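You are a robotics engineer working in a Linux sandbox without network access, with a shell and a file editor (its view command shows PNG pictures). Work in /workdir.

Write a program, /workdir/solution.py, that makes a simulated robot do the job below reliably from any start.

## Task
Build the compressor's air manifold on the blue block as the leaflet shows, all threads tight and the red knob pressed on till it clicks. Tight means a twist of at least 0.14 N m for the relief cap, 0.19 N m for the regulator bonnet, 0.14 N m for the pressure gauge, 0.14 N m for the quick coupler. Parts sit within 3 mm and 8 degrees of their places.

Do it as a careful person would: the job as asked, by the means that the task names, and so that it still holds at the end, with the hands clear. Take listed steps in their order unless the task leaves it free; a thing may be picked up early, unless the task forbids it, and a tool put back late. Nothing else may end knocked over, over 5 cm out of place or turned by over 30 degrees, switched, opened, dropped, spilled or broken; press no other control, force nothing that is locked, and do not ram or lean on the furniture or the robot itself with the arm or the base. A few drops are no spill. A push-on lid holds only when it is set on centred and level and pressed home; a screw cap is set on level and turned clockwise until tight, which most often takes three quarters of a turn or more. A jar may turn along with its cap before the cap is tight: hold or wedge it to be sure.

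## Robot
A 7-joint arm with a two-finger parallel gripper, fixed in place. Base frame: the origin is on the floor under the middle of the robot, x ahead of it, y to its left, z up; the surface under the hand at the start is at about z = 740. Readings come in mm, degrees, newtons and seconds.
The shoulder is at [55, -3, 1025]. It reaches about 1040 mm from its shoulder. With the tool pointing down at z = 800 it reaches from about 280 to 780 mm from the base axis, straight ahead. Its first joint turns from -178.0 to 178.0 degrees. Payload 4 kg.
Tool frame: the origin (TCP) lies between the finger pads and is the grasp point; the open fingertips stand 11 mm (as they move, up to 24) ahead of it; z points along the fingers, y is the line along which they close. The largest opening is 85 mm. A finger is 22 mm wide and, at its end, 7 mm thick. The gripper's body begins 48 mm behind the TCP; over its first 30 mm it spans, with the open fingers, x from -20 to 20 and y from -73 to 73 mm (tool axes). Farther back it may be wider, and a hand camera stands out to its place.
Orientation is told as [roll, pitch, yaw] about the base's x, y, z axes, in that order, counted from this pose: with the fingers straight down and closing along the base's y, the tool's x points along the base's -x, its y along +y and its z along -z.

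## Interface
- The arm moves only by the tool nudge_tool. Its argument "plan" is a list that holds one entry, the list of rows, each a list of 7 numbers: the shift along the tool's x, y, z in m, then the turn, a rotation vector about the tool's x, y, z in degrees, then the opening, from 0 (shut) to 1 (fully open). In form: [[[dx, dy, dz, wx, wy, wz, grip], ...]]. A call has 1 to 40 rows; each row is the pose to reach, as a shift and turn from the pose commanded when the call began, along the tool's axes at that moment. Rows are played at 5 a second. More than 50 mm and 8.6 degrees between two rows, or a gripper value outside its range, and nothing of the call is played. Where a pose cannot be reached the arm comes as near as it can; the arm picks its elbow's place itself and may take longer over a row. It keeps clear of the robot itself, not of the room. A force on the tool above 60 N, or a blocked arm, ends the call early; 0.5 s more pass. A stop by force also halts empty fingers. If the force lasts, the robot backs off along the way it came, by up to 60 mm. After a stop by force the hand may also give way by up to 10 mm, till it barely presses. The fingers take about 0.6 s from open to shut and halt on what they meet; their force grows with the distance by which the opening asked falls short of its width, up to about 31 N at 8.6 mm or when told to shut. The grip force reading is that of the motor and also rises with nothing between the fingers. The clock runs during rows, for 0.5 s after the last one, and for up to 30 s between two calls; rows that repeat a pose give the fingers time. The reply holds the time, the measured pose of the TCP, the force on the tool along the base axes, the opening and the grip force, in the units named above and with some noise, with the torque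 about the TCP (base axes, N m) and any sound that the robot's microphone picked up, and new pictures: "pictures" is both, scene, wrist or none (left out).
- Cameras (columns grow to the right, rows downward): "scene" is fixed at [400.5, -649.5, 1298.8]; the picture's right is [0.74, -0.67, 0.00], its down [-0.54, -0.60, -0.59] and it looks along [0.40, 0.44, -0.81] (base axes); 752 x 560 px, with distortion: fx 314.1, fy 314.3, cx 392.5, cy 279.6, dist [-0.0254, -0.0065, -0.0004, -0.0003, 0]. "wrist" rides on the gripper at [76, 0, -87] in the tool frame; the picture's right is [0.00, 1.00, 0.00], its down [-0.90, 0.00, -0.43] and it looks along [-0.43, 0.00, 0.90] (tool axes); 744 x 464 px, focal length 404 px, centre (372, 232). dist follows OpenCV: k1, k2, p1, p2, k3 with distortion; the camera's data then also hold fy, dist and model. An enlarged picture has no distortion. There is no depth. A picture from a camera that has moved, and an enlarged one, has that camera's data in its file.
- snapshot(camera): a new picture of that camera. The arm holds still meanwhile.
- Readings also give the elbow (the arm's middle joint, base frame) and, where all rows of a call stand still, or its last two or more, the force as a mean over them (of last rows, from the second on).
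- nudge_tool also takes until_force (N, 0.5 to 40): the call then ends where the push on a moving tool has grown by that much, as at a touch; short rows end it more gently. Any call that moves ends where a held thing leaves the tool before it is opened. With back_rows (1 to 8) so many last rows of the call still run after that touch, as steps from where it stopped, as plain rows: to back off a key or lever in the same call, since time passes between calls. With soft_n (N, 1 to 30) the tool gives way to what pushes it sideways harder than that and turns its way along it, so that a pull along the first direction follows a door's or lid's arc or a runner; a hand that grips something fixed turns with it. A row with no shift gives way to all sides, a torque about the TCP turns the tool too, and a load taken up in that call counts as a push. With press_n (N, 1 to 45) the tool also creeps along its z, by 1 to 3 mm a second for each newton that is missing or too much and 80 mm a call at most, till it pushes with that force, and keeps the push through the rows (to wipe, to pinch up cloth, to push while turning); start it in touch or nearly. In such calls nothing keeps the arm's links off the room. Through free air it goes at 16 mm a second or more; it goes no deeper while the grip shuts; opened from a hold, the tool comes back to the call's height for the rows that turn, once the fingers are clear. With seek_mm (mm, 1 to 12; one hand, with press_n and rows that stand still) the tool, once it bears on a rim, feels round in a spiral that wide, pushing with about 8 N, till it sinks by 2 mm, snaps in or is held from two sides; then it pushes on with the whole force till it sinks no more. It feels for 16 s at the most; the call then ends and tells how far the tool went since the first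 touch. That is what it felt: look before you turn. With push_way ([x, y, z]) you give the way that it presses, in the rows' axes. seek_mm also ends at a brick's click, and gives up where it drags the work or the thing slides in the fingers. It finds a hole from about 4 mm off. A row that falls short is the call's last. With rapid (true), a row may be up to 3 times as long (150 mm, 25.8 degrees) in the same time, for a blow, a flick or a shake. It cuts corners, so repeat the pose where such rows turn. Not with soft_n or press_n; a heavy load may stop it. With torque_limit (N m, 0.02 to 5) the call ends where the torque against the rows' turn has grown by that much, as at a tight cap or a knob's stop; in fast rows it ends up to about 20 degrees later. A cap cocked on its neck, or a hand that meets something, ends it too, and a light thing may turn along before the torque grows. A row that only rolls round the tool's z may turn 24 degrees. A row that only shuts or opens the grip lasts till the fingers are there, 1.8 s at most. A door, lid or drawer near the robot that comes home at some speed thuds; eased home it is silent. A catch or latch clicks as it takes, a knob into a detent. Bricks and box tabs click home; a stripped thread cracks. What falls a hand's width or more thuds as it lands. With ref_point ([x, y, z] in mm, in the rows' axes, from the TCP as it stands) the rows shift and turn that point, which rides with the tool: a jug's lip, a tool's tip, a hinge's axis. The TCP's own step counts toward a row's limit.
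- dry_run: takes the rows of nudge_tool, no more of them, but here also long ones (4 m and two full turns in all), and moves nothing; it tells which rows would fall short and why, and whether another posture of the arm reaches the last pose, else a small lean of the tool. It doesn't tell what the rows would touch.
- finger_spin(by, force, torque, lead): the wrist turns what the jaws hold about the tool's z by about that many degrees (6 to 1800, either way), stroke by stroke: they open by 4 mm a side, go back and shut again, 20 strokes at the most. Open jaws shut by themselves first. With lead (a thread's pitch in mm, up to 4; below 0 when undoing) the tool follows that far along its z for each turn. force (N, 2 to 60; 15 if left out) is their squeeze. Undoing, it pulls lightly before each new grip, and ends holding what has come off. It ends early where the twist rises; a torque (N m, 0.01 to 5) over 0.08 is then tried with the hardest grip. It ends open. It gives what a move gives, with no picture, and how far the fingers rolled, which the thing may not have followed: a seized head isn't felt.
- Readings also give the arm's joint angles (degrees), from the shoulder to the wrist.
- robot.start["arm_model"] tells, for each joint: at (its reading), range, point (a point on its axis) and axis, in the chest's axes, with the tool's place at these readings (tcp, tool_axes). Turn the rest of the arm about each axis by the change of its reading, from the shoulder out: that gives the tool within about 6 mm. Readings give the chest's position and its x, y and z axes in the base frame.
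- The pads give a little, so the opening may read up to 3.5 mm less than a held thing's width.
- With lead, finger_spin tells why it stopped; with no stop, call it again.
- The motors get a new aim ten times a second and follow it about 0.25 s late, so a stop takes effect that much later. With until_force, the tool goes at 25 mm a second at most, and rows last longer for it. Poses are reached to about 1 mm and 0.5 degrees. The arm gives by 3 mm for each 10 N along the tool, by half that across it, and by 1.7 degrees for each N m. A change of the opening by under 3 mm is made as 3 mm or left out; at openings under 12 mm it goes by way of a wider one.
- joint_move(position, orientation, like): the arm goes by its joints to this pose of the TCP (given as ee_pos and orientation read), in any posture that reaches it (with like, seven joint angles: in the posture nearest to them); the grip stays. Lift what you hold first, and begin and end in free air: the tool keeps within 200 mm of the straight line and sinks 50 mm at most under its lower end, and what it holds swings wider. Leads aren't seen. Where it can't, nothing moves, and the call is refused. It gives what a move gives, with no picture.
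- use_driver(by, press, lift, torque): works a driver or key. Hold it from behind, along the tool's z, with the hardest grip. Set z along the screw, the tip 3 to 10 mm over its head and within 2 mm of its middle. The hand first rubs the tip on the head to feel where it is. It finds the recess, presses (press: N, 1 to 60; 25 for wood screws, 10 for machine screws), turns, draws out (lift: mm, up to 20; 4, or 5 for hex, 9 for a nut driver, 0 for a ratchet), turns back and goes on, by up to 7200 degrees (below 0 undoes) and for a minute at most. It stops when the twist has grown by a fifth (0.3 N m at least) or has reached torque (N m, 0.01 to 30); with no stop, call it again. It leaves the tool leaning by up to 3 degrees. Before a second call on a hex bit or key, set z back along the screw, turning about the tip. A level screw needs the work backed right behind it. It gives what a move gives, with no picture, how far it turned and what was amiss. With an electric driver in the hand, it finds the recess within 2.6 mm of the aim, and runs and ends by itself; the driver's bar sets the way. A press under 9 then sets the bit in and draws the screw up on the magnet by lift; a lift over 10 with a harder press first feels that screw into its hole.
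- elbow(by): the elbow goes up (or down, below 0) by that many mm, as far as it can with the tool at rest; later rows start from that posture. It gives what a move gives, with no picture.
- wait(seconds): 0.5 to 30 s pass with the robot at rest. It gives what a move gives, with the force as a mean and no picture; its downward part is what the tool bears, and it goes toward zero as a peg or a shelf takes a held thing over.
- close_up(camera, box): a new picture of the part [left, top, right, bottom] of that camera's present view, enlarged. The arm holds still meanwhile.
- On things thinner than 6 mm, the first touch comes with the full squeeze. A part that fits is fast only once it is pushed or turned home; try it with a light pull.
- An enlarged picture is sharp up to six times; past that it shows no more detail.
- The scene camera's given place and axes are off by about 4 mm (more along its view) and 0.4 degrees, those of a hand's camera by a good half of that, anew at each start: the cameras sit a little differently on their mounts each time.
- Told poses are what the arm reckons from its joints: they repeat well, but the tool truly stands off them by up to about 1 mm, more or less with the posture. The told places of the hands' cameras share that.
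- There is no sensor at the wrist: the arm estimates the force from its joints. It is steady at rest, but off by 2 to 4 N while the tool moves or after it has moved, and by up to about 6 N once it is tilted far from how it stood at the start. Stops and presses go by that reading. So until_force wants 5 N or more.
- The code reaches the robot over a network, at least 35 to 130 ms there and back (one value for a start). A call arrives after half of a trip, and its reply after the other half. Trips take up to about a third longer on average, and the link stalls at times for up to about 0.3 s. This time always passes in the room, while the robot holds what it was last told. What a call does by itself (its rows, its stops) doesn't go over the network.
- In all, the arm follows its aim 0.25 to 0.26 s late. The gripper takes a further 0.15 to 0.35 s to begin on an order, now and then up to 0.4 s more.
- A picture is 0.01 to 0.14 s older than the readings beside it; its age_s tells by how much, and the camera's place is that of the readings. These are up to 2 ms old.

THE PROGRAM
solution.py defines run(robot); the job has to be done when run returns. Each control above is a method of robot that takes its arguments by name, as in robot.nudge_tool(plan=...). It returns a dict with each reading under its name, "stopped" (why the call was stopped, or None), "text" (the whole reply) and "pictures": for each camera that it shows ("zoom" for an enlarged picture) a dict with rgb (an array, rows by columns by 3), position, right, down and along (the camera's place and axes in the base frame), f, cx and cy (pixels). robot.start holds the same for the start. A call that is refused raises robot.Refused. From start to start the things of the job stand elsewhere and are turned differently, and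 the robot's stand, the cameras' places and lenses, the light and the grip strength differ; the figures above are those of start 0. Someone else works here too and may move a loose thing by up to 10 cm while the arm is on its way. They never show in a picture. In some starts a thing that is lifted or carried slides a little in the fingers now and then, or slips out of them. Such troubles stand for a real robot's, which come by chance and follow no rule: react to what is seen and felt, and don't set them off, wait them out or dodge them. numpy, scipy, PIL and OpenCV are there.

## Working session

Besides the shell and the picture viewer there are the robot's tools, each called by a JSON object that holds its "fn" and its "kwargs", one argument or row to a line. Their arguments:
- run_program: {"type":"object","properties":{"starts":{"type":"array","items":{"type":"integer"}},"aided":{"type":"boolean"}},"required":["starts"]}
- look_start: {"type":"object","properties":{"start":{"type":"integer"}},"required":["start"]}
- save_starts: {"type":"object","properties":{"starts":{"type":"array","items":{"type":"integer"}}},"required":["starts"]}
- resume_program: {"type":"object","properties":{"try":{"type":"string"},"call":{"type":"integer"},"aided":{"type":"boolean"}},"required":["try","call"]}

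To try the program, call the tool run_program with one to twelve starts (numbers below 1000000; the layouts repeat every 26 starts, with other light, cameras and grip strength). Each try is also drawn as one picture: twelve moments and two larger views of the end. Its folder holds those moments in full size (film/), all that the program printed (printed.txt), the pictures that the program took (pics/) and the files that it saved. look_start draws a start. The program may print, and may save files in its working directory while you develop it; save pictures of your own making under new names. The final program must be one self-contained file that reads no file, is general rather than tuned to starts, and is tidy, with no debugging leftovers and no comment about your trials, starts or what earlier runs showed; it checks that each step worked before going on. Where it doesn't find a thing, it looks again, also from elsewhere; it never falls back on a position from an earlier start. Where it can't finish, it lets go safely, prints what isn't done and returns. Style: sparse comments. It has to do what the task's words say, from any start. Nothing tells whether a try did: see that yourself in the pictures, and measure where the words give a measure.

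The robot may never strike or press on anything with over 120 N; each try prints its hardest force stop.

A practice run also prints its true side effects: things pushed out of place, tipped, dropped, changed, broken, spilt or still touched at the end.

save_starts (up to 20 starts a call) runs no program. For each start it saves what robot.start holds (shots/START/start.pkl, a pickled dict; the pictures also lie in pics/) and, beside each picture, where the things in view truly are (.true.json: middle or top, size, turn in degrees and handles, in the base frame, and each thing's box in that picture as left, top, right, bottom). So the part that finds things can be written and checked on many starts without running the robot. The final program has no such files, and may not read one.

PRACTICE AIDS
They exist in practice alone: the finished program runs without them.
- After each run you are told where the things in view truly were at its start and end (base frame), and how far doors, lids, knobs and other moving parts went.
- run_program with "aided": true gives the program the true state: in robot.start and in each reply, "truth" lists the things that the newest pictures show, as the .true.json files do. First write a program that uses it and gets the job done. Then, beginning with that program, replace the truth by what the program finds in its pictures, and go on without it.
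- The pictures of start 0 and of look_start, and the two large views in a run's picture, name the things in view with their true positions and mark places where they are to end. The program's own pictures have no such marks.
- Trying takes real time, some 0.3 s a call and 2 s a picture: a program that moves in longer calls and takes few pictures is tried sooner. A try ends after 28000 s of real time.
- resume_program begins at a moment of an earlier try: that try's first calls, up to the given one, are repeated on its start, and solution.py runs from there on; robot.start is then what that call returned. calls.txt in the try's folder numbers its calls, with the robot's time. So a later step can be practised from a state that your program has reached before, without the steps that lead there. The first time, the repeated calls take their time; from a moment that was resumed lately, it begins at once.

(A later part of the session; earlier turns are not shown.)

```bash
cd /workdir && cat src/90_job.py src/50_looking.py
```

```text
# ---------------------------------------------------------------- the job

class Step:
    """A part and its port. Heights are of the part's foot over the block: mouth where it may first touch,
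    seat where the hand lowers it to, home where it ends. tight is the twist that a thread needs."""

    def __init__(self, kind, port, mouth, seat, home, turns=0, tight=0.0):
        self.kind, self.port, self.mouth, self.seat, self.home = kind, port, mouth, seat, home
        self.turns, self.tight = turns, tight
        self.part, self.block, self.turned, self.done = None, None, 0.0, False

    def standing(self, block, height):
        return Part.standing(self.kind, block.port(self.port) + Z * height)

    def seated(self, part, in_hand=False):
        """Whether the part is low enough; one that drops home by its weight has to be there once it is let go."""
        height = self.home if self.kind is PIN and not in_hand else self.seat
        return part is not None and part.foot[2] - self.block.centre[2] < height + (2.7 if self.turns else 3.5)

    def height(self):
        """Where the foot is after the turns so far."""
        return np.interp(self.turned, (0, 360 * self.turns), (self.seat, self.home))


def leaflet_steps():
    return [Step(POPPET, 'relief', 14, 6, 6),
            Step(SMALL_SPRING, 'relief', 32, 23.9, 23.9),
            Step(CAP, 'relief', 48, 9.2, 3.2, turns=4, tight=0.14),
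            Step(PIN, 'regulator', 5, -4, -12),
            Step(PISTON, 'regulator', 19, 6.1, 6.1),
            Step(LARGE_SPRING, 'regulator', 38, 28.9, 28.9),
            Step(BONNET, 'regulator', 61, 9.3, 3.3, turns=3, tight=0.19),
            Step(KNOB, 'regulator', 78.3, 68.5, 66.2),
            Step(GAUGE, 'gauge', 0, -5.1, -9.1, turns=4, tight=0.14),
            Step(COUPLER, 'inner', 0, -4.1, -8.1, turns=4, tight=0.14),
            Step(COUPLER, 'outer', 0, -4.1, -8.1, turns=4, tight=0.14)]


class Fitter(Handler):
    def __init__(self, robot):
        super().__init__(robot)
        self.steps = leaflet_steps()

    def stack(self, step):
        """The steps whose parts stand on this step's port, from the bottom up."""
        return [other for other in self.steps if other.port == step.port and other.part is not None]

    def window(self, step, spread=8):
        """The widest range of the tool's yaw, up to 240 degrees, in which the hand has room on the port."""
        arm, bench = self.arm, self.bench
        at = grip_point(step.standing(bench.block, step.home if step.turns else step.seat))
        yaws = yaw_of(at - arm.shoulder) + 180 + span(-150, 150, 10)
        ats, frames = np.tile(at, (len(yaws), 1)), np.array([tool_frame(yaw) for yaw in yaws])
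        skip = [other.part for other in self.stack(step)] + bench.fittings
        room = np.minimum(*(clearance(bench, ats, frames, step.kind.width + extra, skip) for extra in (0, spread)))
        for least in (1.0, -1.5):
            runs, count = ndimage.label(room > least)
            free = yaws[runs == np.bincount(runs)[1:].argmax() + 1] if count else []
            if len(free) > (3 if step.turns else 0):
                return max(free[0], free.mean() - 120), min(free[-1], free.mean() + 120)
        raise Trouble(f'there is no room to fit the {step.kind.name}')

    def working_frame(self, step):
        low, high = self.window(step)
        middle = (low + high) / 2
        near = np.clip(middle + wrap(split_lean(self.arm.frame)[1] - middle), max(low, middle - 70), min(high, middle + 70))
        return tool_frame(high if step.turns else near)

    def sight_block(self, step):
        """The block as seen from where the hand is now, which takes out the arm's errors in this posture."""
        arm, bench = self.arm, self.bench
        view = arm.look(bench.block.port(step.port), 70)
        hiders = bench.fitted + bench.loose + ([self.carried()] if self.held is not None else [])
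        block, _, agree = fit_block(bench.block, [view], arm.mount, (2, 1.5, 1, 0.7, 0.5), (1, 1, 0.01, 0.01),
                                    hidden=lambda eye, points: np.any([part.hides(eye, points, -0.7) for part in hiders], 0))
        self.note('sight', view=view, block=block, agree=agree)
        step.block = block if agree > 0.3 else bench.block

    def clear_round(self, step):
        """Moves away the parts that lie at the port, or that the hand could no longer take once the step's part is on it."""
        bench, kind = self.bench, step.kind
        stouter = Kind('post', list(zip(kind.tops + 5, kind.radii + 4, kind.colours)))
        post = Part.standing(stouter, bench.block.port(step.port) + Z * step.home)

        def at_port(part):
            return part.middle[2] > bench.block.centre[2] and post.distance(part.core).min() < part.kind.radius + 25

        for _ in range(8):
            bench.fitted.append(post)
            near = [part for part in bench.loose if norm((part.middle - post.middle)[:2]) < 130]
            own = self.next_of(kind)
            hemmed = next((part for part in near if part is not own and (at_port(part) or not self.plan_staging(part))), None)
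            bench.fitted.pop()
            if hemmed is None:
                return
            self.note('hemmed', name=hemmed.kind.name)
            hemmed = self.inspect(hemmed)
            if hemmed is not None:
                self.stage(hemmed)

    def fetch(self, step):
        """Takes the step's part from above, once it stands upright with room round it."""
        for count in range(6):
            part = self.find(step.kind)
            grasp = next(grasps(part, top_grasps(part), self.bench, self.arm), None) if part.tilt < 10 else None
            if grasp:
                return self.pick(part, grasp)
            self.stage(part, choosy=count == 0)
        raise Trouble(f'the {step.kind.name} will not stand upright')

    def lower(self, at):
        """Goes down to this place, or as far as a firm push takes the held part."""
        arm = self.arm
        for _ in range(6):
            if not arm.move(arm.aim * [1, 1, 0] + Z * at[2], step=1.5, rest=1, until_force=6):
                return
            self.check_hold()
            touch = arm.at[2]
            arm.move(arm.aim - Z * 7, step=1.5, rest=2)
            sunk = touch - arm.at[2]
            arm.move(arm.aim * [1, 1, 0] + Z * (arm.at[2] - 0.5), rest=1)
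            if sunk < 2 or arm.at[2] < at[2] + 0.5:
                return

    def insert(self, step):
        """Lowers the held part onto its seat, trying round the port if it lands on the rim."""
        arm, frame = self.arm, self.working_frame(step)
        at, frame = self.pose_for(step.standing(self.bench.block, step.mouth + 18), frame)
        self.go(at, frame)
        arm.settle(at, frame)
        self.sight_block(step)
        height, skip = step.mouth, [other.part for other in self.stack(step)]
        for shift in [np.zeros(3)] + [heading(yaw) * radius for radius in (1.1, 2.1) for yaw in (0, 180, 90, 270)]:
            self.look_at_held()
            at, frame = self.pose_for(step.standing(step.block, step.seat), frame)
            above = at + shift + Z * (height - step.seat + 4)
            arm.move(above, frame, step=3, until_force=8)
            arm.settle(above, frame)
            self.lower(at - Z * np.clip(clearance(self.bench, at, frame, step.kind.width + 8, skip), 0, 7))
            self.check_hold()
            self.note('insert', step=step, at=at, shift=shift)
            if step.seated(self.carried(), in_hand=True):
                step.part, self.held = step.standing(self.bench.block, step.home), None
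                return self.bench.fitted.append(step.part)
            height = self.carried().foot[2] - step.block.centre[2]
            arm.move(arm.aim + Z * 5, step=2.5, rest=1)
        raise Trouble(f'the {step.kind.name} will not go in')

    def take_hold(self, step):
        """Grips a part that already stands on its thread."""
        arm, frame = self.arm, self.working_frame(step)
        rise = Z * (step.kind.length - step.kind.tips + 15)
        self.go(grip_point(step.standing(self.bench.block, step.seat)) + rise, frame)
        self.sight_block(step)
        at = grip_point(step.standing(step.block, step.height()))
        arm.grip(step.kind.width + 8)
        arm.settle(at + rise, frame)
        if arm.move(at, step=4, rest=1, until_force=8):
            raise Trouble(f'the fingers met something at the {step.kind.name}')
        arm.grip(0)

    def regrip(self, step, yaw, back):
        """Opens, goes back to the yaw at the height that the thread has come to, and grips again."""
        arm, opening = self.arm, step.kind.width + 8
        at = grip_point(step.standing(step.block, step.height()))
        arm.play([(arm.aim * [1, 1, 0] + Z * arm.at[2], arm.aim_frame)] * 3, [arm.opening, opening, opening])
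        poses = [(at, arm.aim_frame)] + [(at, frame) for _, frame in arm.roll(-back - 3)] + [(at, tool_frame(yaw))] * 3
        if arm.play(poses, [opening] * (len(poses) - 1) + [0]) or abs(arm.gap - step.kind.width + 0.5) > 3:
            raise Trouble(f'the grip on the {step.kind.name} is wrong')

    def tighten(self, step, angle):
        """Turns on by small angles till the fingers slip; whether the twist, less that of open fingers, is what the thread needs."""
        arm, twists = self.arm, []
        for count in range(30):
            if count == 20:
                arm.grip(step.kind.width + 8)
            arm.play(arm.roll(angle))
            twists.append(arm.twist)
        step.turned += 20 * angle
        self.note('twist', twists=np.array(twists) - np.mean(twists[20:]))
        return np.percentile(twists[:20], 70) - np.mean(twists[20:]) > step.tight

    def screw(self, step):
        """Turns the gripped part clockwise, stroke by stroke, until it is tight."""
        arm, (low, high) = self.arm, self.window(step)
        middle, full, stops = (low + high) / 2, 360 * step.turns, 0

        def yaw():
            return middle + wrap(split_lean(arm.aim_frame)[1] - middle)

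        if angle_between(arm.frame[:, 2], -Z) > 2 or norm((arm.at - step.block.port(step.port))[:2]) > 2:
            self.regrip(step, high, high - yaw())
        for _ in range(int((full + 360) / (high - low)) + 10):
            start, pressed = yaw(), arm.aim - Z * 2
            stopped = arm.play([(pressed, arm.aim_frame)] + [(pressed, frame) for _, frame in arm.roll(start - low)], torque_limit=0.3)
            step.turned += start - yaw()
            stops = stops + 1 if stopped and start - yaw() < 60 else int(bool(stopped))
            self.note('stroke', step=step, stopped=stopped)
            self.regrip(step, high, high - yaw())
            if stops >= (1 if step.turned > full - 30 else 6) or step.turned > full + 60:
                if self.tighten(step, min(4.0, (high - low) / 30)):
                    return
                self.regrip(step, high, high - yaw())
        raise Trouble(f'the {step.kind.name} does not get tight')

    def press(self, step):
        """Presses the knob with the shut fingertips till it clicks."""
        arm, frame = self.arm, self.working_frame(step)
        top = step.standing(step.block, step.seat).at(step.kind.length) + Z * tip_ahead(0)
        self.go(top + Z * 20, frame)
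        arm.grip(0)
        for force in (30, 40):
            arm.move(top + Z * 8, step=8)
            arm.move(top - Z * 22, step=1.5, until_force=force) or arm.move(top - Z * 32, step=1.5, until_force=8)
            self.note('press', step=step, top=top)
            arm.move(top + Z * 25, step=6)
            if arm.clicked:
                return arm.grip(step.kind.width + 8)
        raise Trouble('the knob does not click')

    def seen_on_port(self, step):
        """The part as it stands on its port, seen from here; None if it is not there."""
        part = step.standing(step.block, step.home)
        view = self.arm.look(part.middle, part.reach + 15)
        colours = [view.colours(self.bench.shade)]
        rim = step.block.centre[2] + min(step.mouth, PORTS[step.port][1]) + 0.5
        fits = [fit_part(part.moved(Z * rise), [view], (2, 1.5, 1, 0.7, 0.5), (0.5, 0.5, 3, 2, 2, 0.1),
                         hidden=lambda eye, points: points[:, 2] < rim) for rise in (0, 3, 6, 9)]
        scores = np.array([agree + judge(seen, NO_SHIFT, [view], colours)[0][0] for seen, agree in fits])
        self.note('on_port', step=step, view=view, fits=fits, scores=scores)
        return fits[np.argmax(scores - [0, 0.1, 0.25, 0.25])][0] if scores.max() > 0.75 else None

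    def straighten(self, step):
        """Stands up a part that may lean on its port, by shutting the fingers on it from two sides."""
        arm, width, (low, high) = self.arm, step.kind.width, self.window(step, 28)
        rise = step.kind.length + 15
        for turn in (45, -45, 45):
            frame = tool_frame(np.clip((low + high) / 2 + turn, low, high))
            self.go(grip_point(step.part) + Z * rise, frame)
            arm.grip(width + 28)
            self.sight_block(step)
            if not arm.move(grip_point(step.standing(step.block, step.seat + 1.5)), step=4, rest=1, until_force=8):
                arm.play([(arm.aim, frame)] * 8, np.linspace(width + 24, width - 2, 8).tolist())
            self.release(width + 28, rise)

    def audit(self):
        """Looks at the next step's port and takes up again those steps whose parts do not sit on it."""
        bench, step = self.bench, self.pending()[0]
        begun = step.block is not None
        if begun and step.part is None and step.kind in self.missing():
            # A part that was last seen over its port may have dropped onto it.
            if norm((self.last_seen[step.kind] - bench.block.port(step.port))[:2]) < 20:
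                step.part = step.standing(bench.block, step.home)
                bench.fitted.append(step.part)
        for top in reversed(self.stack(step)):
            if top.done and top.turns:
                return
            if begun and not top.turns and top.kind is not KNOB:
                self.straighten(top)
            eye, seen = None, None
            for _ in range(2):
                at, frame = self.viewpoint(top.part, eye, (200, 270))
                self.look_from((at, frame))
                self.sight_block(top)
                eye, seen = at + frame @ CAMERA_AT, self.seen_on_port(top) or seen
                if top.seated(seen):
                    return
            bench.fitted.remove(top.part)
            self.last_seen[top.kind] = top.part.middle
            top.part, top.turned, top.done = None, 0.0, False
            if seen is not None:
                return bench.loose.append(seen)
            # Unless this part turns up elsewhere, it may still hide the one under it.
            self.find(top.kind)

    def fit(self, step):
        if step.part is None:
            if step.kind in self.missing():
                self.search(step.kind)
            self.clear_round(step)
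            self.fetch(step)
            self.arm.clicked = False
            self.insert(step)
        elif step.turns:
            self.take_hold(step)
        if step.turns:
            self.screw(step)
        self.release(step.kind.width + 8, max(HOVER, step.kind.length - step.kind.tips + 8))
        if step.kind is KNOB:
            self.press(step)
        elif not step.turns and not step.seated(self.seen_on_port(step)):
            raise Trouble(f'the {step.kind.name} does not sit on its port')
        step.done = True

    def pending(self):
        return [step for step in self.steps if not step.done]

    def build(self):
        troubles, shaken = dict.fromkeys(self.steps, 0), False
        while self.pending():
            try:
                if shaken:
                    self.free_hand()
                    self.audit()
                step, shaken = self.pending()[0], False
                self.note('step', step=step)
                self.fit(step)
            except (Trouble, self.robot.Refused) as trouble:
                self.note('trouble', trouble=trouble)
                troubles[step] += 1
                shaken = True
                if troubles[step] > 7:
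                    raise

    def withdraw(self):
        arm, block = self.arm, self.bench.block
        home = block.place([0, 170, 200])
        self.go(home, tool_frame(yaw_of(home - arm.shoulder) + 180))


def run(robot):
    fitter = Fitter(robot)
    for stage in (fitter.survey, fitter.build, fitter.free_hand, fitter.withdraw):
        try:
            stage()
        except (Trouble, robot.Refused) as trouble:
            print(f'Trouble: {trouble}.')
            if fitter.bench is None:
                break
    if fitter.pending():
        print('Not done:', ', '.join(step.kind.name for step in fitter.pending()))


# ---------------------------------------------------------------- looking

class Watcher:
    """Moves the hand camera about and keeps the picture of the bench up to date."""

    def __init__(self, robot):
        self.robot, self.arm = robot, Arm(robot)
        self.bench, self.held = None, None
        self.mistakes, self.last_seen = [], {}
        self.dice = np.random.default_rng(0)

    def go(self, at, frame):
        arm = self.arm
        for last_try in (False, False, True):
            if arm.flipped or last_try:
                self.unwind(self.bench.block.place([0, 170, 230]))
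            arm.sync()
            if arm.follow(route(self.bench, arm, at, frame, self.held)):
                raise Trouble('the arm was stopped on its way')
            if arm.off(at, frame) < 4 and (last_try or not arm.flipped):
                return
            self.lift_elbow(0)
        raise Trouble('a pose is out of reach')

    def unwind(self, at):
        """Goes up and across to this place, high over the table, and takes the arm's usual posture there."""
        arm = self.arm
        arm.sync()
        arm.follow([(arm.aim * [1, 1, 0] + Z * at[2], arm.aim_frame), (at, arm.aim_frame)])
        bearing = float(yaw_of(at - arm.shoulder))
        orientation = Rotation.from_matrix(tool_frame(bearing + 180) @ TOOL_DOWN).as_euler('xyz', degrees=True)
        usual = [bearing, 20, 0, 90, 0, 70, 0]
        try:
            arm.read(self.robot.joint_move(position=at.tolist(), orientation=orientation.tolist(), like=usual))
        except self.robot.Refused:
            self.lift_elbow(0)
        self.note('unwind', joints=arm.joints.round(), at=arm.at - at)

    def fly(self, at, frame):
        """Goes straight to a pose high over the table."""
        arm = self.arm
        arm.sync()
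        poses = arm.swing((arm.aim, arm.aim_frame), (at, frame), arm.joints[6])
        arm.follow(poses + poses[-1:])

    def lift_elbow(self, beyond=25):
        if abs(self.arm.joints[2]) > beyond:
            self.arm.read(self.robot.elbow(by=150))

    def locate_block(self):
        """A first guess of the block from the scene camera, or else from the hand's."""
        arm = self.arm
        views, bearings = [View(self.robot.start['pictures']['scene'])], list(range(-90, 91, 30))
        arm.look()
        arm.move(arm.aim * [1, 1, 0] + Z * 1060)
        if abs(wrap(arm.joints[0] - yaw_of(arm.at))) > 90 or arm.flipped:
            self.unwind(arm.aim)
        self.lift_elbow(10)
        while True:
            for view in views:
                block = spot_block(view)
                if block is not None:
                    return fit_block(block, [view], np.zeros(6), (10, 6, 4, 3), slack=(30, 30, 0.01, 10))[0]
            if not bearings:
                raise Trouble('the block is nowhere to be seen')
            bearing = bearings.pop(0)
            self.fly(heading(bearing) * 500 + Z * 1100, tool_frame(bearing + 180, 25))
            views = [View(self.robot.snapshot(camera='scene')['pictures']['scene']), arm.look()]

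    def stations(self, block):
        """Spots on the table to look at, along the block's near side and back along its far side."""
        side = 1 if block.local(self.arm.at)[0] > 0 else -1
        return [block.place([x * side * np.sign(y), y, -BLOCK_HEIGHT]) for y in (100, -130) for x in (300, 100, -100, -300)]

    def survey(self):
        """Finds the block, the hand camera's error and all that stands round the block."""
        arm, block = self.arm, self.locate_block()
        views, close = [], []
        for spot, pitch in zip(self.stations(block), np.repeat((25, 31), 4)):
            self.fly(*camera_pose(spot, 390, tool_frame(block.yaw + 90, pitch)))
            views.append(arm.look())
        block = search_block(block, views)
        side = np.sign(block.local(arm.at)[0])
        for x, yaw, pitch in ((70, 170, 10), (-70, 90, -5), (-70, 0, 25), (70, 10, -10)):
            target = block.place(X * x * side)
            self.fly(*camera_pose(target, 270, tool_frame(block.yaw + yaw, pitch)))
            close.append(arm.look(target, 75))
        block, mount, agree = calibrate(block, views, close)
        self.note('block', agree=agree)
        if agree < 0.3:
            raise Trouble('the block does not look as it should')
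        arm.mount, self.bench = mount, Bench(block, views)
        add_parts(KINDS, self.spots(), self.bench, views)
        self.bench.map_others(self.bench.things())

    def spots(self):
        return self.bench.block.place(lattice(span(-450, 450, 3), span(-320, 300, 3), (0,)))

    def viewpoint(self, part, avoid=None, distances=(270, 320)):
        """A pose from which the hand camera sees all of the part from close by, not from near avoid."""
        arm, bench = self.arm, self.bench
        options = [camera_pose(part.middle, distance, tool_frame(yaw, pitch))
                   for yaw in range(0, 360, 20) for pitch in (0, 12, 25, 37, 48) for distance in distances]
        ats, frames = (np.array(column) for column in zip(*options))
        eyes = ats + frames @ CAMERA_AT
        cost = arm.strain(ats, frames) + norm(eyes - part.middle) / 150 + abs(angle_between(eyes - part.middle, Z) - 22) / 25
        cost += angle_between(frames[..., 0] * [1, 1, 0], arm.frame[:, 0] * [1, 1, 0]) / 150
        if avoid is not None:
            cost += over(35, angle_between(eyes - part.middle, avoid - part.middle)) / 8
        outline = np.vstack(part.clouds(-1.0))
        for index in np.argsort(cost)[:40]:
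            cost[index] += 6 * bench.hidden(eyes[index], outline, [part]).mean() - 100
        for index in np.argsort(cost):
            if clearance(bench, ats[index], frames[index], 85) > 12:
                return ats[index], frames[index]
        raise Trouble(f'there is no place to look at the {part.kind.name} from')

    def look_from(self, pose):
        self.lift_elbow()
        self.go(*pose)
        if self.arm.opening < 85:
            self.arm.grip(85)

    def missing(self):
        kinds = list(KINDS)
        for part in self.bench.loose + self.bench.fitted:
            kinds.remove(part.kind)
        return kinds

    def lose(self, part):
        self.last_seen[part.kind] = part.middle
        self.bench.loose = [other for other in self.bench.loose if other is not part]

    def take_stock(self, views, sure=None):
        """Strikes off the parts that are no longer in their places and looks for all that are missing."""
        bench = self.bench
        for part in bench.loose:
            outline = np.vstack(part.clouds(-1.0))
            clear = [view for view in views if view.lookup(view.project(outline))[2].mean() > 0.9
                     and bench.hidden(view.at, outline, [part]).mean() < 0.3]
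            if clear and part is not sure:
                share = judge(part, NO_SHIFT, clear, [bench.unexplained(view, [part]) for view in clear])[0][0]
                if share < 0.15 and refine(part, bench, clear, part)[1] < 0.35:
                    self.lose(part)
        if self.missing():
            spots = self.spots()
            spots = spots[np.any([view.lookup(view.project(spots))[2] for view in views], 0)]
            add_parts(self.missing(), spots, bench, views, self.mistakes)

    def search(self, kind):
        """Looks round the place where the part was last seen, then over the whole bench, each time from elsewhere."""
        bench = self.bench
        rounds = [[self.last_seen[kind]] * 2] * (kind in self.last_seen) + [self.stations(bench.block)]
        for spots in rounds:
            views = []
            for spot in spots:
                target = Part.standing(kind, (spot + self.dice.uniform(-50, 50, 3)) * [1, 1, 0] + Z * bench.table)
                self.look_from(self.viewpoint(target, views[-1].at if views else None, (340, 380)))
                views.append(self.arm.look())
            self.take_stock(views)
            if any(part.kind is kind for part in bench.loose):
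                return
        self.mistakes.clear()

    def inspect(self, part):
        """Looks at the part from close by, from a second side if in doubt; gives it as found, if it is there."""
        arm, bench = self.arm, self.bench
        views, found = [], part
        for enough in (1.5, 0.8):
            self.look_from(self.viewpoint(part, views[0].at if views else None))
            views.append(arm.look(found.middle, part.reach + 24))
            found, score, agree = recognise(part, bench, views)
            if score > enough or score < 0.5:
                break
        self.lose(part)
        if score > 0.8 and agree > 0.45:
            bench.loose.append(found)
            if bench.to_others(found.core).min() < 2:
                bench.map_others([found])
        else:
            self.mistakes.append((part, 35 if score > 0.8 else 8))
            found = None
        self.take_stock([arm.look()], found)
        return found

    def next_of(self, kind):
        """The loose part of this kind that is nearest to standing in the open."""
        return min((part for part in self.bench.loose if part.kind is kind), default=None,
                   key=lambda part: 2 * part.tilt + norm(part.middle - self.bench.block.place(Y * 150)))

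    def find(self, kind):
        """A loose part of this kind, freshly seen from close by."""
        for _ in range(6):
            part = self.next_of(kind)
            found = self.search(kind) if part is None else self.inspect(part)
            if found is not None:
                return found
        raise Trouble(f'the {kind.name} is nowhere to be seen')
```

```bash
cd /workdir && cat dev/t_sim.py dev/t_mc2.py dev/trace.py dev/inject2.py dev/par.sh build.sh; nproc
```

```text
"""Planner-level run of the whole job on made-up layouts (no pictures, no physics)."""
from lib import *
import lib,time,os,traceback
RUNS=[os.path.basename(d) for pat in ('019','023') for d in sorted(glob.glob(f'/workdir/runs/{pat}_start*'))]
if not os.path.exists('simbase.pkl'):
    pickle.dump([(r,[k for k in kept(r) if k['tag']=='survey'][0]['state']) for r in RUNS],open('simbase.pkl','wb'))
BASE=pickle.load(open('simbase.pkl','rb'))
EMP={}
for r,S in BASE:
    B=Block(*S['block'])
    for n,m,a in S['loose']: EMP.setdefault(n,[]).append(((m-B.centre)@B.axes,a))
class FakeArm(Arm):
    def __init__(s,S):
        for n in ('at','frame','aim','aim_frame','gap','opening','mount','joints','shoulder','lens'): setattr(s,n,S[n])
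        s.failed=[]; s.clicked=True; s.twist=0; s.block_at=0; s.worst=0
    def play(s,poses,openings=None,**k):
        s.at,s.frame=poses[-1][0].copy(),poses[-1][1]; s.sync()
        if openings: s.opening=openings[-1]
        s.gap=max(s.opening,s.block_at)
        st,tw,bend,roll=s.posture(s.at,s.frame); s.joints=np.array([0,0,0,90,0,bend,roll])
        if st>736 or bend>121: s.worst+=1
    def look(s,*a): return None
class Sim(Fitter):
    def __init__(s,S,rng):
        s.arm=FakeArm(S); b=s.bench=Bench.__new__(Bench); b.set_block(Block(*S['block'])); b.fitted=[]; b.loose=[]
        b.leaflet=None if S['leaflet'] is None else Solid(S['leaflet']); b.field=None if S['field'] is None else S['field'].astype(float)
        s.held=None; s.mistakes=[]; s.last_seen={}; s.steps=leaflet_steps(); s.events=[]; s.rng=rng
        s.robot=type('R',(),dict(Refused=type('Refused',(Exception,),{})))
        for kind in KINDS:
            for _ in range(300):
                m,a=EMP[kind.name][rng.integers(len(EMP[kind.name]))]
                tilt=angle_between(a,Z); racked=kind in (SMALL_SPRING,LARGE_SPRING)
                spot=b.block.place(m*[1,1,0]+rng.normal(0,1,3)*([10,2,0] if racked else [35,35,0]))*[1,1,0]
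                tilt=0 if tilt<10 else min(kind.tilts,key=lambda t:abs(t-tilt))
                p=Part.resting(kind,spot+Z*(b.table+24*racked),lying_axis(tilt,rng.uniform(0,360)))
                if racked: ok=all(o.distance(np.vstack(p.clouds())).min()>0.5 for o in b.loose)
                else:
                    room=b.room(s.dense(p)).min(); ok=room>0.3 and (room<12 or rng.random()<TIGHT) and norm(p.middle[:2])<900
                if ok: break
            b.loose.append(p)
    def dense(s,p):
        return np.vstack([c[:16]*k+c[16:]*(1-k) for c in p.clouds() for k in (0,.25,.5,.75,1)])
    def note(s,tag,**k):
        if tag=='trouble': s.events.append('T:'+str(k['trouble']))
        if tag=='drag': s.events.append('drag '+s.dragged)
    def lift_elbow(s,*a): pass
    def unwind(s,at): pass
    def inspect(s,part):
        s.look_from(s.viewpoint(part)); return part
    def grip(s,part,grasp):
        s.go(grasp.at+Z*grasp.hover,grasp.frame); s.arm.block_at=grasp.width-.5; s.arm.play([(grasp.at,grasp.frame)],[0]); s.dragged=part.kind.name
        s.events.append('grip'); s.costs.append((round(grasp.cost,1),part.kind.name)); return part
    def look_at_held(s): pass
    def release(s,*a): s.arm.block_at=0; Fitter.release(s,*a)
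    def sight_block(s,step): step.block=s.bench.block
    def lower(s,at): s.arm.move(at)
    def screw(s,step): s.window(step)
    def press(s,step): pass
    def seen_on_port(s,step): return step.standing(step.block,step.home)
TIGHT=float(os.environ.get('TIGHT',0.3))
if __name__=='__main__':
  for seed in map(int,sys.argv[1:]):
    rng=np.random.default_rng(seed); r,S=BASE[rng.integers(len(BASE))]
    w=Sim(S,rng); w.costs=[]; t0=time.time(); res='ok'
    try: w.build(); w.withdraw()
    except Trouble as t: res='FAIL '+str(t)
    except Exception: res='CRASH '+traceback.format_exc()[-600:]
    ev=[e for e in w.events if e!='grip']
    print(seed,r,res,'grips',w.events.count('grip'),'maxcost',max(w.costs,default=0),'reach',w.arm.worst,{e:ev.count(e) for e in ev},'%.0fs'%(time.time()-t0),flush=True)
"""One part moved by up to 100 mm to lie close to something: can it be stood up?"""
from t_sim import *
import lib
if os.environ.get('OLD'): lib.presses=lambda *a:iter(())
for seed in map(int,sys.argv[1:]):
    rng=np.random.default_rng(seed); r,S=BASE[rng.integers(len(BASE))]
    w=Sim(S,rng); w.costs=[]; b=w.bench; b.loose=[]
    while True:
        kind=KINDS[rng.integers(len(KINDS))]; m,a=EMP[kind.name][rng.integers(len(EMP[kind.name]))]
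        if kind in (SMALL_SPRING,LARGE_SPRING): continue
        tilt=angle_between(a,Z); tilt=0 if tilt<10 else min(kind.tilts,key=lambda t:abs(t-tilt))
        spot=(b.block.place(m*[1,1,0])+heading(rng.uniform(0,360))*rng.uniform(50,100))*[1,1,0]
        p=Part.resting(kind,spot+Z*b.table,lying_axis(tilt,rng.uniform(0,360)))
        room=b.room(w.dense(p)).min()
        if 2<room<20 and not w.__dict__.get('x'):
            b.loose=[p]
            if not w.plan_staging(p): break
            b.loose=[]; w.easy=getattr(w,'easy',0)+1
    step=[s for s in w.steps if s.kind is kind][0]; res='ok'; t0=time.time()
    near=min((float(t.distance(w.dense(p)).min()),n) for n,t in [('leaf',b.leaflet),('block',b.body),('rack',b.racks[0]),('rack',b.racks[1])] if t is not None)
    ev=[]; 
    def note(tag,**k):
        if tag=='drag': ev.append('pinch' if k['width'] else 'press%d'%angle_between(k['way']*np.sign(k['way']@p.axis),p.axis))
    w.note=note
    try: w.fetch(step)
    except Trouble as t: res='FAIL '+str(t)[:22]
    print(seed,'easy',getattr(w,'easy',0),kind.name.split()[-1],round(tilt),'r',round(norm(spot)),'room %.0f'%room,near[1] if near[0]<room+.5 else 'other',res,ev,flush=True)

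import pickle, time, traceback
_T=dict(f=None,n=0,robot=None,truth={},call=0)
def log(*a):
    if _T['f'] is None: _T['f']=open('log.txt','w')
    with np.printoptions(precision=2,suppress=True,linewidth=200):
        print('%6.1f #%d'%(_T.get('t',0),_T['call']),*[round(float(x),2) if isinstance(x,(float,np.floating)) else x for x in a],file=_T['f'],flush=True)
def pack(v,**k):
    return dict(png=cv2.imencode('.jpg',v.rgb,[1,95,cv2.IMWRITE_JPEG_SAMPLING_FACTOR,cv2.IMWRITE_JPEG_SAMPLING_FACTOR_444])[1].tobytes(),position=v.told_at,right=v.told_axes[:,0],down=v.told_axes[:,1],along=v.told_axes[:,2],f=v.f,cx=v.cx,cy=v.cy,gap=getattr(v,'gap',None),**k)
def pp(p): return None if p is None else (p.kind.name,p.middle,p.axis)
def state(w,field=False):
    a,b=w.arm,w.bench
    d=dict(at=a.at,frame=a.frame,aim=a.aim,aim_frame=a.aim_frame,gap=a.gap,opening=a.opening,mount=a.mount,joints=a.joints,shoulder=a.shoulder,lens=a.lens,held=pp(w.held))
    if b: d.update(block=(b.block.centre,b.block.yaw),shade=b.shade,loose=[pp(p) for p in b.loose],fitted=[pp(p) for p in b.fitted],leaflet=None if b.leaflet is None else b.leaflet.corners)
    if b and field: d.update(field=None if b.field is None else b.field.astype(np.float16))
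    return d
def keep(tag,w,field=False,**k):
    with open('keep.pkl','ab') as f: pickle.dump(dict(tag=tag,t=_T.get('t',0),call=_T['call'],state=state(w,field),truth=_T['truth'],**k),f)
class Spy:
    def __init__(self,robot): self._r=robot; self.start=robot.start; self.Refused=robot.Refused; self.calls=0
    def __getattr__(self,n):
        f=getattr(self._r,n)
        def g(**k):
            r=f(**k); self.calls+=1; _T['t']=r.get('t',_T.get('t',0)); _T['call']=self.calls; _T['reply']=r
            if r.get('truth') is not None: _T['truth']=r['truth']
            lines=[l for l in r['text'].split('\n') if any(w in l for w in ('sound','short','heard','click','thud'))]
            st=r.get('stopped') or ''
            if lines or (st and 'as much as was asked' not in st and 'torque grew' not in st): log('   !',n,st[:110],' / '.join(lines)[:160])
            return r
        return g
def true_of(part):
    c=[t for t in _T['truth'] if t['name']==part.kind.name]
    if not c: return ''
    t=min(c,key=lambda t:norm(t['centre']-part.middle))
    return 'tb %s tilt %s/%.0f'%((np.array(t['centre'])-part.middle).round(1),t['tilt'],part.tilt)
_vinit=View.__init__
def vinit(self,picture,mount=np.zeros(6),gap=None): _vinit(self,picture,mount,gap); self.gap=gap
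View.__init__=vinit
def wrap_method(cls,name,after):
    f=getattr(cls,name)
    def g(self,*a,**k):
        r=f(self,*a,**k); after(self,r,*a,**k); return r
    setattr(cls,name,g)
def _inspect(self,r,part):
    log('inspect',part.kind.name,*(('LOST',) if r is None else (true_of(r),'moved',(r.middle-part.middle).round(1))))
wrap_method(Watcher,'inspect',_inspect)
wrap_method(Watcher,'search',lambda self,r,kind:log('SEARCH',kind.name,[k.name for k in self.missing()]))
_recognise=recognise
def recognise(part,bench,views):
    r=_recognise(part,bench,views); log('  recognise',part.kind.name,r[1],r[2]); keep('recognise',_T['w'],views=[pack(v) for v in views],part=pp(part),found=pp(r[0])); return r
_stock=Watcher.take_stock
def stock(self,views,sure=None):
    before=list(self.bench.loose); _stock(self,views,sure)
    gone=[p for p in before if not any(p is q for q in self.bench.loose)]; new=[p for p in self.bench.loose if not any(p is q for q in before)]
    if gone or new or self.missing():
        log('  STOCK gone',[p.kind.name for p in gone],'new',[(p.kind.name,true_of(p)) for p in new],'missing',[k.name for k in self.missing()]); keep('stock',self,views=[pack(v) for v in views],before=[pp(p) for p in before])
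Watcher.take_stock=stock
def _pick(self,r,part,g):
    log('pick',part.kind.name,'cost',g.cost,'lean',round(angle_between(g.frame[:,2],-Z)),'slant',round(angle_between(g.held.axis,-Z)),'w',g.width,'gap',self.arm.gap,'grip',_T['reply']['grasp_force'],'J',self.arm.joints.round())
wrap_method(Handler,'pick',_pick)
_map=Bench.map_others
def map_others(self,things):
    _map(self,things)
    if len(things)>1: keep('survey',_T['w'],True,views=[pack(v) for v in self.views])
    else: log('REMAP',things[0].kind.name)
Bench.map_others=map_others
wrap_method(Watcher,'survey',lambda self,r:log('survey',self.bench.block.centre,self.bench.block.yaw,self.arm.mount,len(self.bench.loose),'leaflet',self.bench.leaflet is not None))
def note(self,tag,**k):
    arm=self.arm
    if tag=='hover':
        log('  hover share',k['share'],'agree',k['agree'],k['seen'].middle-k['part'].middle,true_of(k['seen'])); keep(tag,self,view=pack(k['view']),part=pp(k['part']),seen=pp(k['seen']))
    elif tag=='held':
        p=k['part']; log('  held','SLID' if norm(k['seen'].middle-p.middle)>1.5 or angle_between(k['seen'].axis,p.axis)>1 else '',k['shift'],k['scores'],true_of(p),'gap',arm.gap)
        keep(tag,self,view=pack(k['view']),part=pp(p),steady=pp(k['seen']))
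    elif tag=='step': log('=====',k['step'].kind.name)
    elif tag=='sight':
        log('  sight',k['block'].centre-self.bench.block.centre,k['agree']); keep(tag,self,view=pack(k['view']),block=k['block'].centre)
    elif tag=='insert':
        _T['yaw0']=next((t['yaw'] for t in _T['truth'] if t['name']==k['step'].kind.name and norm((t['centre']-k['at'])[:2])<8),0)
        log('insert',k['step'].kind.name,'shift',k['shift'][:2],'off',arm.at-k['at'],'foot',self.carried().foot[2]-k['step'].block.centre[2]-k['step'].seat,np.array(_T['reply'].get('mean force',_T['reply'].get('contact_force')))); keep(tag,self,at=k['at'])
    elif tag=='stroke': log('  stroke',round(k['step'].turned),arm.at-arm.aim,arm.twist,'STOP' if k['stopped'] else '')
    elif tag=='twist': 
        s=[x for x in self.steps if not x.done][0]
        if _T['truth']: self.robot.snapshot(camera='wrist')
        c=[t for t in _T['truth'] if t['name']==s.kind.name and norm((t['centre']-s.block.port(s.port))[:2])<8]
        log('  twists',s.kind.name.split()[-1],'count',round(s.turned-360*s.turns),'p70',np.percentile(k['twists'][:20],70),'short',[wrap(t['yaw']-_T.get('yaw0',0)) for t in c],k['twists'])
    elif tag=='press': log('press',arm.at-k['top'],np.array(_T['reply'].get('mean force',_T['reply'].get('contact_force'))),arm.clicked)
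    elif tag=='on_port':
        s=k['step']; log('on_port',s.kind.name,np.array([(f.foot[2]-s.block.centre[2]-s.home,a,c) for (f,a),c in zip(k['fits'],k['scores'])]).ravel(),[(t['foot_top_z'],t['tilt']) for t in _T['truth'] if t['name']==s.kind.name and norm((t['centre']-s.block.port(s.port))[:2])<20])
        keep(tag,self,view=pack(k['view']),step=(s.kind.name,s.port,s.home),block=s.block.centre)
    elif tag=='trouble': log('TROUBLE',k['trouble']); keep(tag,self)
    else: log(tag,k)
Handler.note=note
_finit=Fitter.__init__
def finit(self,robot): _finit(self,robot); _T['w']=self
Fitter.__init__=finit
_run=run
def run(robot):
    t0=time.process_time()
    try: _run(Spy(robot))
    except Exception: log('CRASH',traceback.format_exc()[-700:]); keep('crash',_T['w']); print('CRASH')
    log('end cpu',time.process_time()-t0)

# deliberate faults at the ports: a wrong aim for a whole insertion, or a part let go over its port
_I=dict(rng=None,seen=set(),drop=False)
def _rng(w):
    if _I['rng'] is None: _I['rng']=np.random.default_rng(int(abs(np.sum(w.robot.start['pictures']['scene']['position']))*1000)+1)
    return _I['rng']
_sight=Fitter.sight_block
def sight_block(self,step):
    _sight(self,step); rng=_rng(self); _I['drop']=False
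    if self.held is None or step in _I['seen']: return
    _I['seen'].add(step); u=rng.random(); p=0.6 if step.kind is CAP else 0.3 if step.kind is not COUPLER else 0.15
    if u<p:
        d=heading(rng.uniform(0,360))*rng.uniform(4,7); _I['true']=step.block; step.block=Block(step.block.centre+d,step.block.yaw); log('FAULT aim',step.kind.name,d)
    elif u<p+0.3: _I['drop']=True
Fitter.sight_block=sight_block
_lower=Fitter.lower
def lower(self,at):
    if not _I['drop']: return _lower(self,at)
    _I['drop']=False; arm=self.arm; rng=_rng(self); dz=rng.uniform(-6,10)
    arm.move(arm.aim+Z*dz,step=3,rest=1,until_force=6); log('FAULT drop',self.held.kind.name,dz)
    arm.grip(min(85,arm.gap+12)); arm.move(arm.aim+Z*70,step=15); arm.play([(arm.aim,arm.aim_frame)]*4,[0]*4)
Fitter.lower=lower
_sb=Fitter.straighten
def straighten(self,step):
    _sb(self,step); log('STRAIGHTEN',step.kind.name)
Fitter.straighten=straighten
#!/bin/bash
# par.sh script args... : splits the args over two processes
s=$1; shift; a=("$@"); h=$(( (${#a[@]}+1)/2 ))
export OMP_NUM_THREADS=1 OPENBLAS_NUM_THREADS=1
python3 $s "${a[@]:0:h}" > /tmp/p1.txt 2>&1 & python3 $s "${a[@]:h}" > /tmp/p2.txt 2>&1; wait; cat /tmp/p1.txt /tmp/p2.txt
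#!/bin/bash
# ./build.sh -> final (dev hooks stripped); ./build.sh dev/trace.py [...] -> with hooks and extras
cd /workdir
if [ -n "$1" ]; then cat src/*.py "$@" > solution.py
else cat src/*.py | python3 -c "
import sys,re
s=sys.stdin.read()
s=s.replace('    def note(self, *a, **k):\n        pass\n\n','')
s=re.sub(r'(?m)^ *self\.note\(.*\n','',s)
s=re.sub(r'\n+(# -----)',r'\n\n\n\1',s)
s=re.sub(r'\n{4,}','\n\n\n',s)
sys.stdout.write(s.rstrip()+'\n')" > solution.py; fi
python3 -m py_compile solution.py && wc -l solution.py
2
```

```bash
cd /workdir/dev && sed -i "s/round(grasp.cost,1),part.kind.name/round(getattr(grasp,'cost',0),1),part.kind.name/" t_sim.py && cd .. && ./build.sh && cd dev && cat lib.py | head -40 && time timeout 560 ./par.sh t_mc2.py $(seq 1 30)
```

```text
2000 solution.py
import glob,sys
sys.path.insert(0,'/workdir/dev')
for _f in sorted(glob.glob('/workdir/src/[0-9]*.py')): exec(compile(open(_f).read(),_f,'exec'))
from data import *
BY={k.name:k for k in KINDS}
def mkview(d,mount): return View(pic(d),mount,d.get('gap'))
def overlay(v,parts,crop=None,col=(0,255,255),size=None,extra=None):
    im=v.rgb.copy()
    for p in parts:
        for u in v.project(p.edges(v.at)[0]): cv2.circle(im,tuple(int(round(x*8)) for x in u),8,col,-1,cv2.LINE_AA,3)
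    if extra is not None:
        for u in v.project(extra): cv2.circle(im,tuple(int(round(x*8)) for x in u),8,(255,0,255),-1,cv2.LINE_AA,3)
    if crop:
        c=v.project(parts[0].middle); h=crop*v.scale(parts[0].middle); size=size or 300
        k=size/2/h
        im=cv2.warpAffine(im,np.array([[k,0,size/2-k*c[0]],[0,k,size/2-k*c[1]]]),(size,size),flags=cv2.INTER_AREA)
    return im
PAL=np.array([(40,90,40),(255,200,0),(255,0,0),(0,0,0),(255,255,255),(150,150,170),(0,255,255),(150,90,40),(0,80,255),(90,0,110)],np.uint8)
def kept(run):
    out=[]
    with open(f'/workdir/runs/{run}/keep.pkl','rb') as f:
        while True:
            try: out.append(pickle.load(f))
            except EOFError: return out
def P_(t): return Part(BY[t[0]],t[1],t[2])
def restore(run,k):
    """Fitter with the state of a kept entry (no robot)."""
    S=k['state']; F=[x for x in kept(run) if x['tag']=='survey'][0]['state']
    w=Fitter.__new__(Fitter); a=w.arm=Arm.__new__(Arm)
    for n in ('at','frame','aim','aim_frame','gap','opening','mount','joints','shoulder','lens'): setattr(a,n,S[n])
    b=w.bench=Bench.__new__(Bench); b.shade=S['shade']; b.set_block(Block(*S['block']))
    b.loose=[P_(p) for p in S['loose']]; b.fitted=[P_(p) for p in S['fitted']]; b.leaflet=None if S['leaflet'] is None else Solid(S['leaflet'])
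    b.field=None if F['field'] is None else F['field'].astype(float)
    w.held=S['held'] and P_(S['held']); w.mistakes=[]; w.last_seen={}; a.failed=[]; w.dice=np.random.default_rng(0)
    return w
1 easy 23 knob 0 r 968 room 13 leaf FAIL there is no way to tak []
2 easy 59 piston 0 r 901 room 6 leaf ok ['press90']
3 easy 2 coupler 90 r 898 room 20 other ok ['pinch']
4 easy 11 gauge 0 r 818 room 4 other ok ['pinch']
5 easy 7 coupler 90 r 937 room 8 other ok ['press9', 'pinch']
6 easy 34 pin 0 r 922 room 6 leaf FAIL there is no way to tak []
7 easy 148 coupler 90 r 901 room 2 other ok ['pinch']
8 easy 3 coupler 90 r 906 room 3 leaf ok ['press3']
9 easy 14 cap 94 r 948 room 3 other FAIL there is no way to tak []
10 easy 76 coupler 90 r 939 room 4 leaf ok ['press62']
11 easy 12 coupler 90 r 675 room 3 other ok ['press13']
12 easy 1 pin 0 r 981 room 5 leaf FAIL there is no way to tak []
13 easy 8 knob 0 r 1021 room 19 leaf FAIL there is no way to tak []
14 easy 106 coupler 90 r 942 room 2 other ok ['press67']
15 easy 13 gauge 0 r 706 room 10 other ok ['press90']
16 easy 40 poppet 90 r 766 room 7 leaf ok ['pinch']
17 easy 14 knob 0 r 896 room 9 leaf ok ['press90']
18 easy 34 coupler 90 r 987 room 12 other ok ['press48']
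19 easy 53 coupler 90 r 942 room 17 other FAIL there is no way to tak ['press17']
20 easy 17 bonnet 108 r 1041 room 10 leaf FAIL there is no way to tak []
21 easy 39 piston 0 r 912 room 9 leaf ok ['press90']
22 easy 0 cap 94 r 934 room 15 other ok ['pinch']
23 easy 12 knob 0 r 925 room 14 leaf ok ['press90']
24 easy 87 knob 0 r 935 room 3 other ok ['press90']
25 easy 2 coupler 90 r 938 room 20 other ok ['pinch']
26 easy 53 coupler 90 r 918 room 6 other ok ['pinch']
27 easy 100 cap 94 r 943 room 9 other ok ['press50']
28 easy 1 coupler 90 r 962 room 4 leaf FAIL there is no way to tak ['press6']
29 easy 18 coupler 90 r 909 room 6 leaf ok ['press2']
30 easy 24 piston 0 r 915 room 4 leaf ok ['press90']
real	6m46.408s
user	12m56.584s
sys	0m3.847s
```

```bash
cd /workdir && cat dev/t_21b.py; ls runs/039_start21; grep -n "" runs/039_start21/log.txt | tail -30 | cut -c1-200; sed -n 800,815p runs/039_start21/calls.txt | cut -c1-200
```

```text
from lib import *
import time
run='039_start21'
K=kept(run); k=[x for x in K if x['tag']=='trouble' and x['call']==812][0]
w=restore(run,k); b=w.bench; arm=w.arm; p=b.loose[0]
t=time.time(); print('pinch',len(list(islice(grasps(p,pinches(p),b,arm),30))),time.time()-t)
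for g in islice(presses(p,b,arm),8):
    tips=g.at+fingertip_cloud(0)@g.frame.T
    print(round(angle_between(g.frame[:,2],-Z)),round(float(yaw_of(g.frame[:,2]))),round(abs(g.frame[:,1]@p.axis),2),'low',round(tips[:,2].min()-p.middle[2],1),p.distance(tips).min().round(1),drag_way(p,g,b,arm),g.hover,time.time()-t)
calls.txt
film
film.png
keep.pkl
log.txt
pics
printed.txt
solution.py
182:1287.2 #808   STOCK gone [] new [('quick coupler', 'tb [ 1. -1. -1.] tilt 90/90')] missing []
183:1287.2 #808 inspect quick coupler LOST
184:1291.7 #811   recognise quick coupler 1.71 0.86
185:1291.7 #812 inspect quick coupler tb [ 1.5 -1.4 -1. ] tilt 90/90 moved [-0.4  0.4  0. ]
186:1291.7 #812 TROUBLE there is no way to take the quick coupler
187:1298.4 #814 ===== quick coupler
188:1300.5 #816   recognise quick coupler 1.72 0.87
189:1300.5 #817 inspect quick coupler tb [ 1.4 -1.6 -1. ] tilt 90/90 moved [0.1 0.2 0. ]
190:1300.5 #817 TROUBLE there is no way to take the quick coupler
191:1307.1 #819 ===== quick coupler
192:1308.5 #821   recognise quick coupler 1.69 0.84
193:1308.5 #822 inspect quick coupler tb [ 1.4 -1.4 -1. ] tilt 90/90 moved [-0.  -0.2  0. ]
194:1308.5 #822 TROUBLE there is no way to take the quick coupler
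195:1314.0 #824 ===== quick coupler
196:1315.7 #826   recognise quick coupler 1.69 0.85
197:1315.7 #827 inspect quick coupler tb [ 1.4 -1.5 -1. ] tilt 90/90 moved [ 0.   0.1 -0. ]
198:1315.7 #827 TROUBLE there is no way to take the quick coupler
199:1321.2 #829 ===== quick coupler
200:1323.4 #831   recognise quick coupler 1.71 0.84
201:1323.4 #832 inspect quick coupler tb [ 1.3 -1.5 -1. ] tilt 90/90 moved [ 0.  -0.1  0. ]
202:1323.4 #832 TROUBLE there is no way to take the quick coupler
203:1329.8 #834 ===== quick coupler
204:1332.1 #836   recognise quick coupler 1.68 0.84
205:1332.1 #837 inspect quick coupler tb [ 1.5 -1.7 -1. ] tilt 90/90 moved [-0.2  0.2 -0. ]
206:1332.1 #837 TROUBLE there is no way to take the quick coupler
207:1337.8 #839 ===== quick coupler
208:1339.2 #841   recognise quick coupler 1.67 0.83
209:1339.2 #842 inspect quick coupler tb [ 1.6 -1.6 -1. ] tilt 90/90 moved [-0.1 -0.1 -0. ]
210:1339.2 #842 TROUBLE there is no way to take the quick coupler
211:1348.2 #845 end cpu 119.0
800 1279.8 s nudge_tool
801 1280.7 s nudge_tool
802 1281.8 s nudge_tool
803 1281.9 s close_up
804 1283.0 s nudge_tool
805 1284.7 s nudge_tool
806 1287.2 s nudge_tool
807 1287.2 s close_up
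808 1287.5 s snapshot
809 1289.9 s elbow
810 1291.7 s nudge_tool
811 1291.7 s close_up
812 1292.5 s snapshot
813 1296.1 s nudge_tool
814 1298.4 s nudge_tool
815 1300.5 s nudge_tool
```

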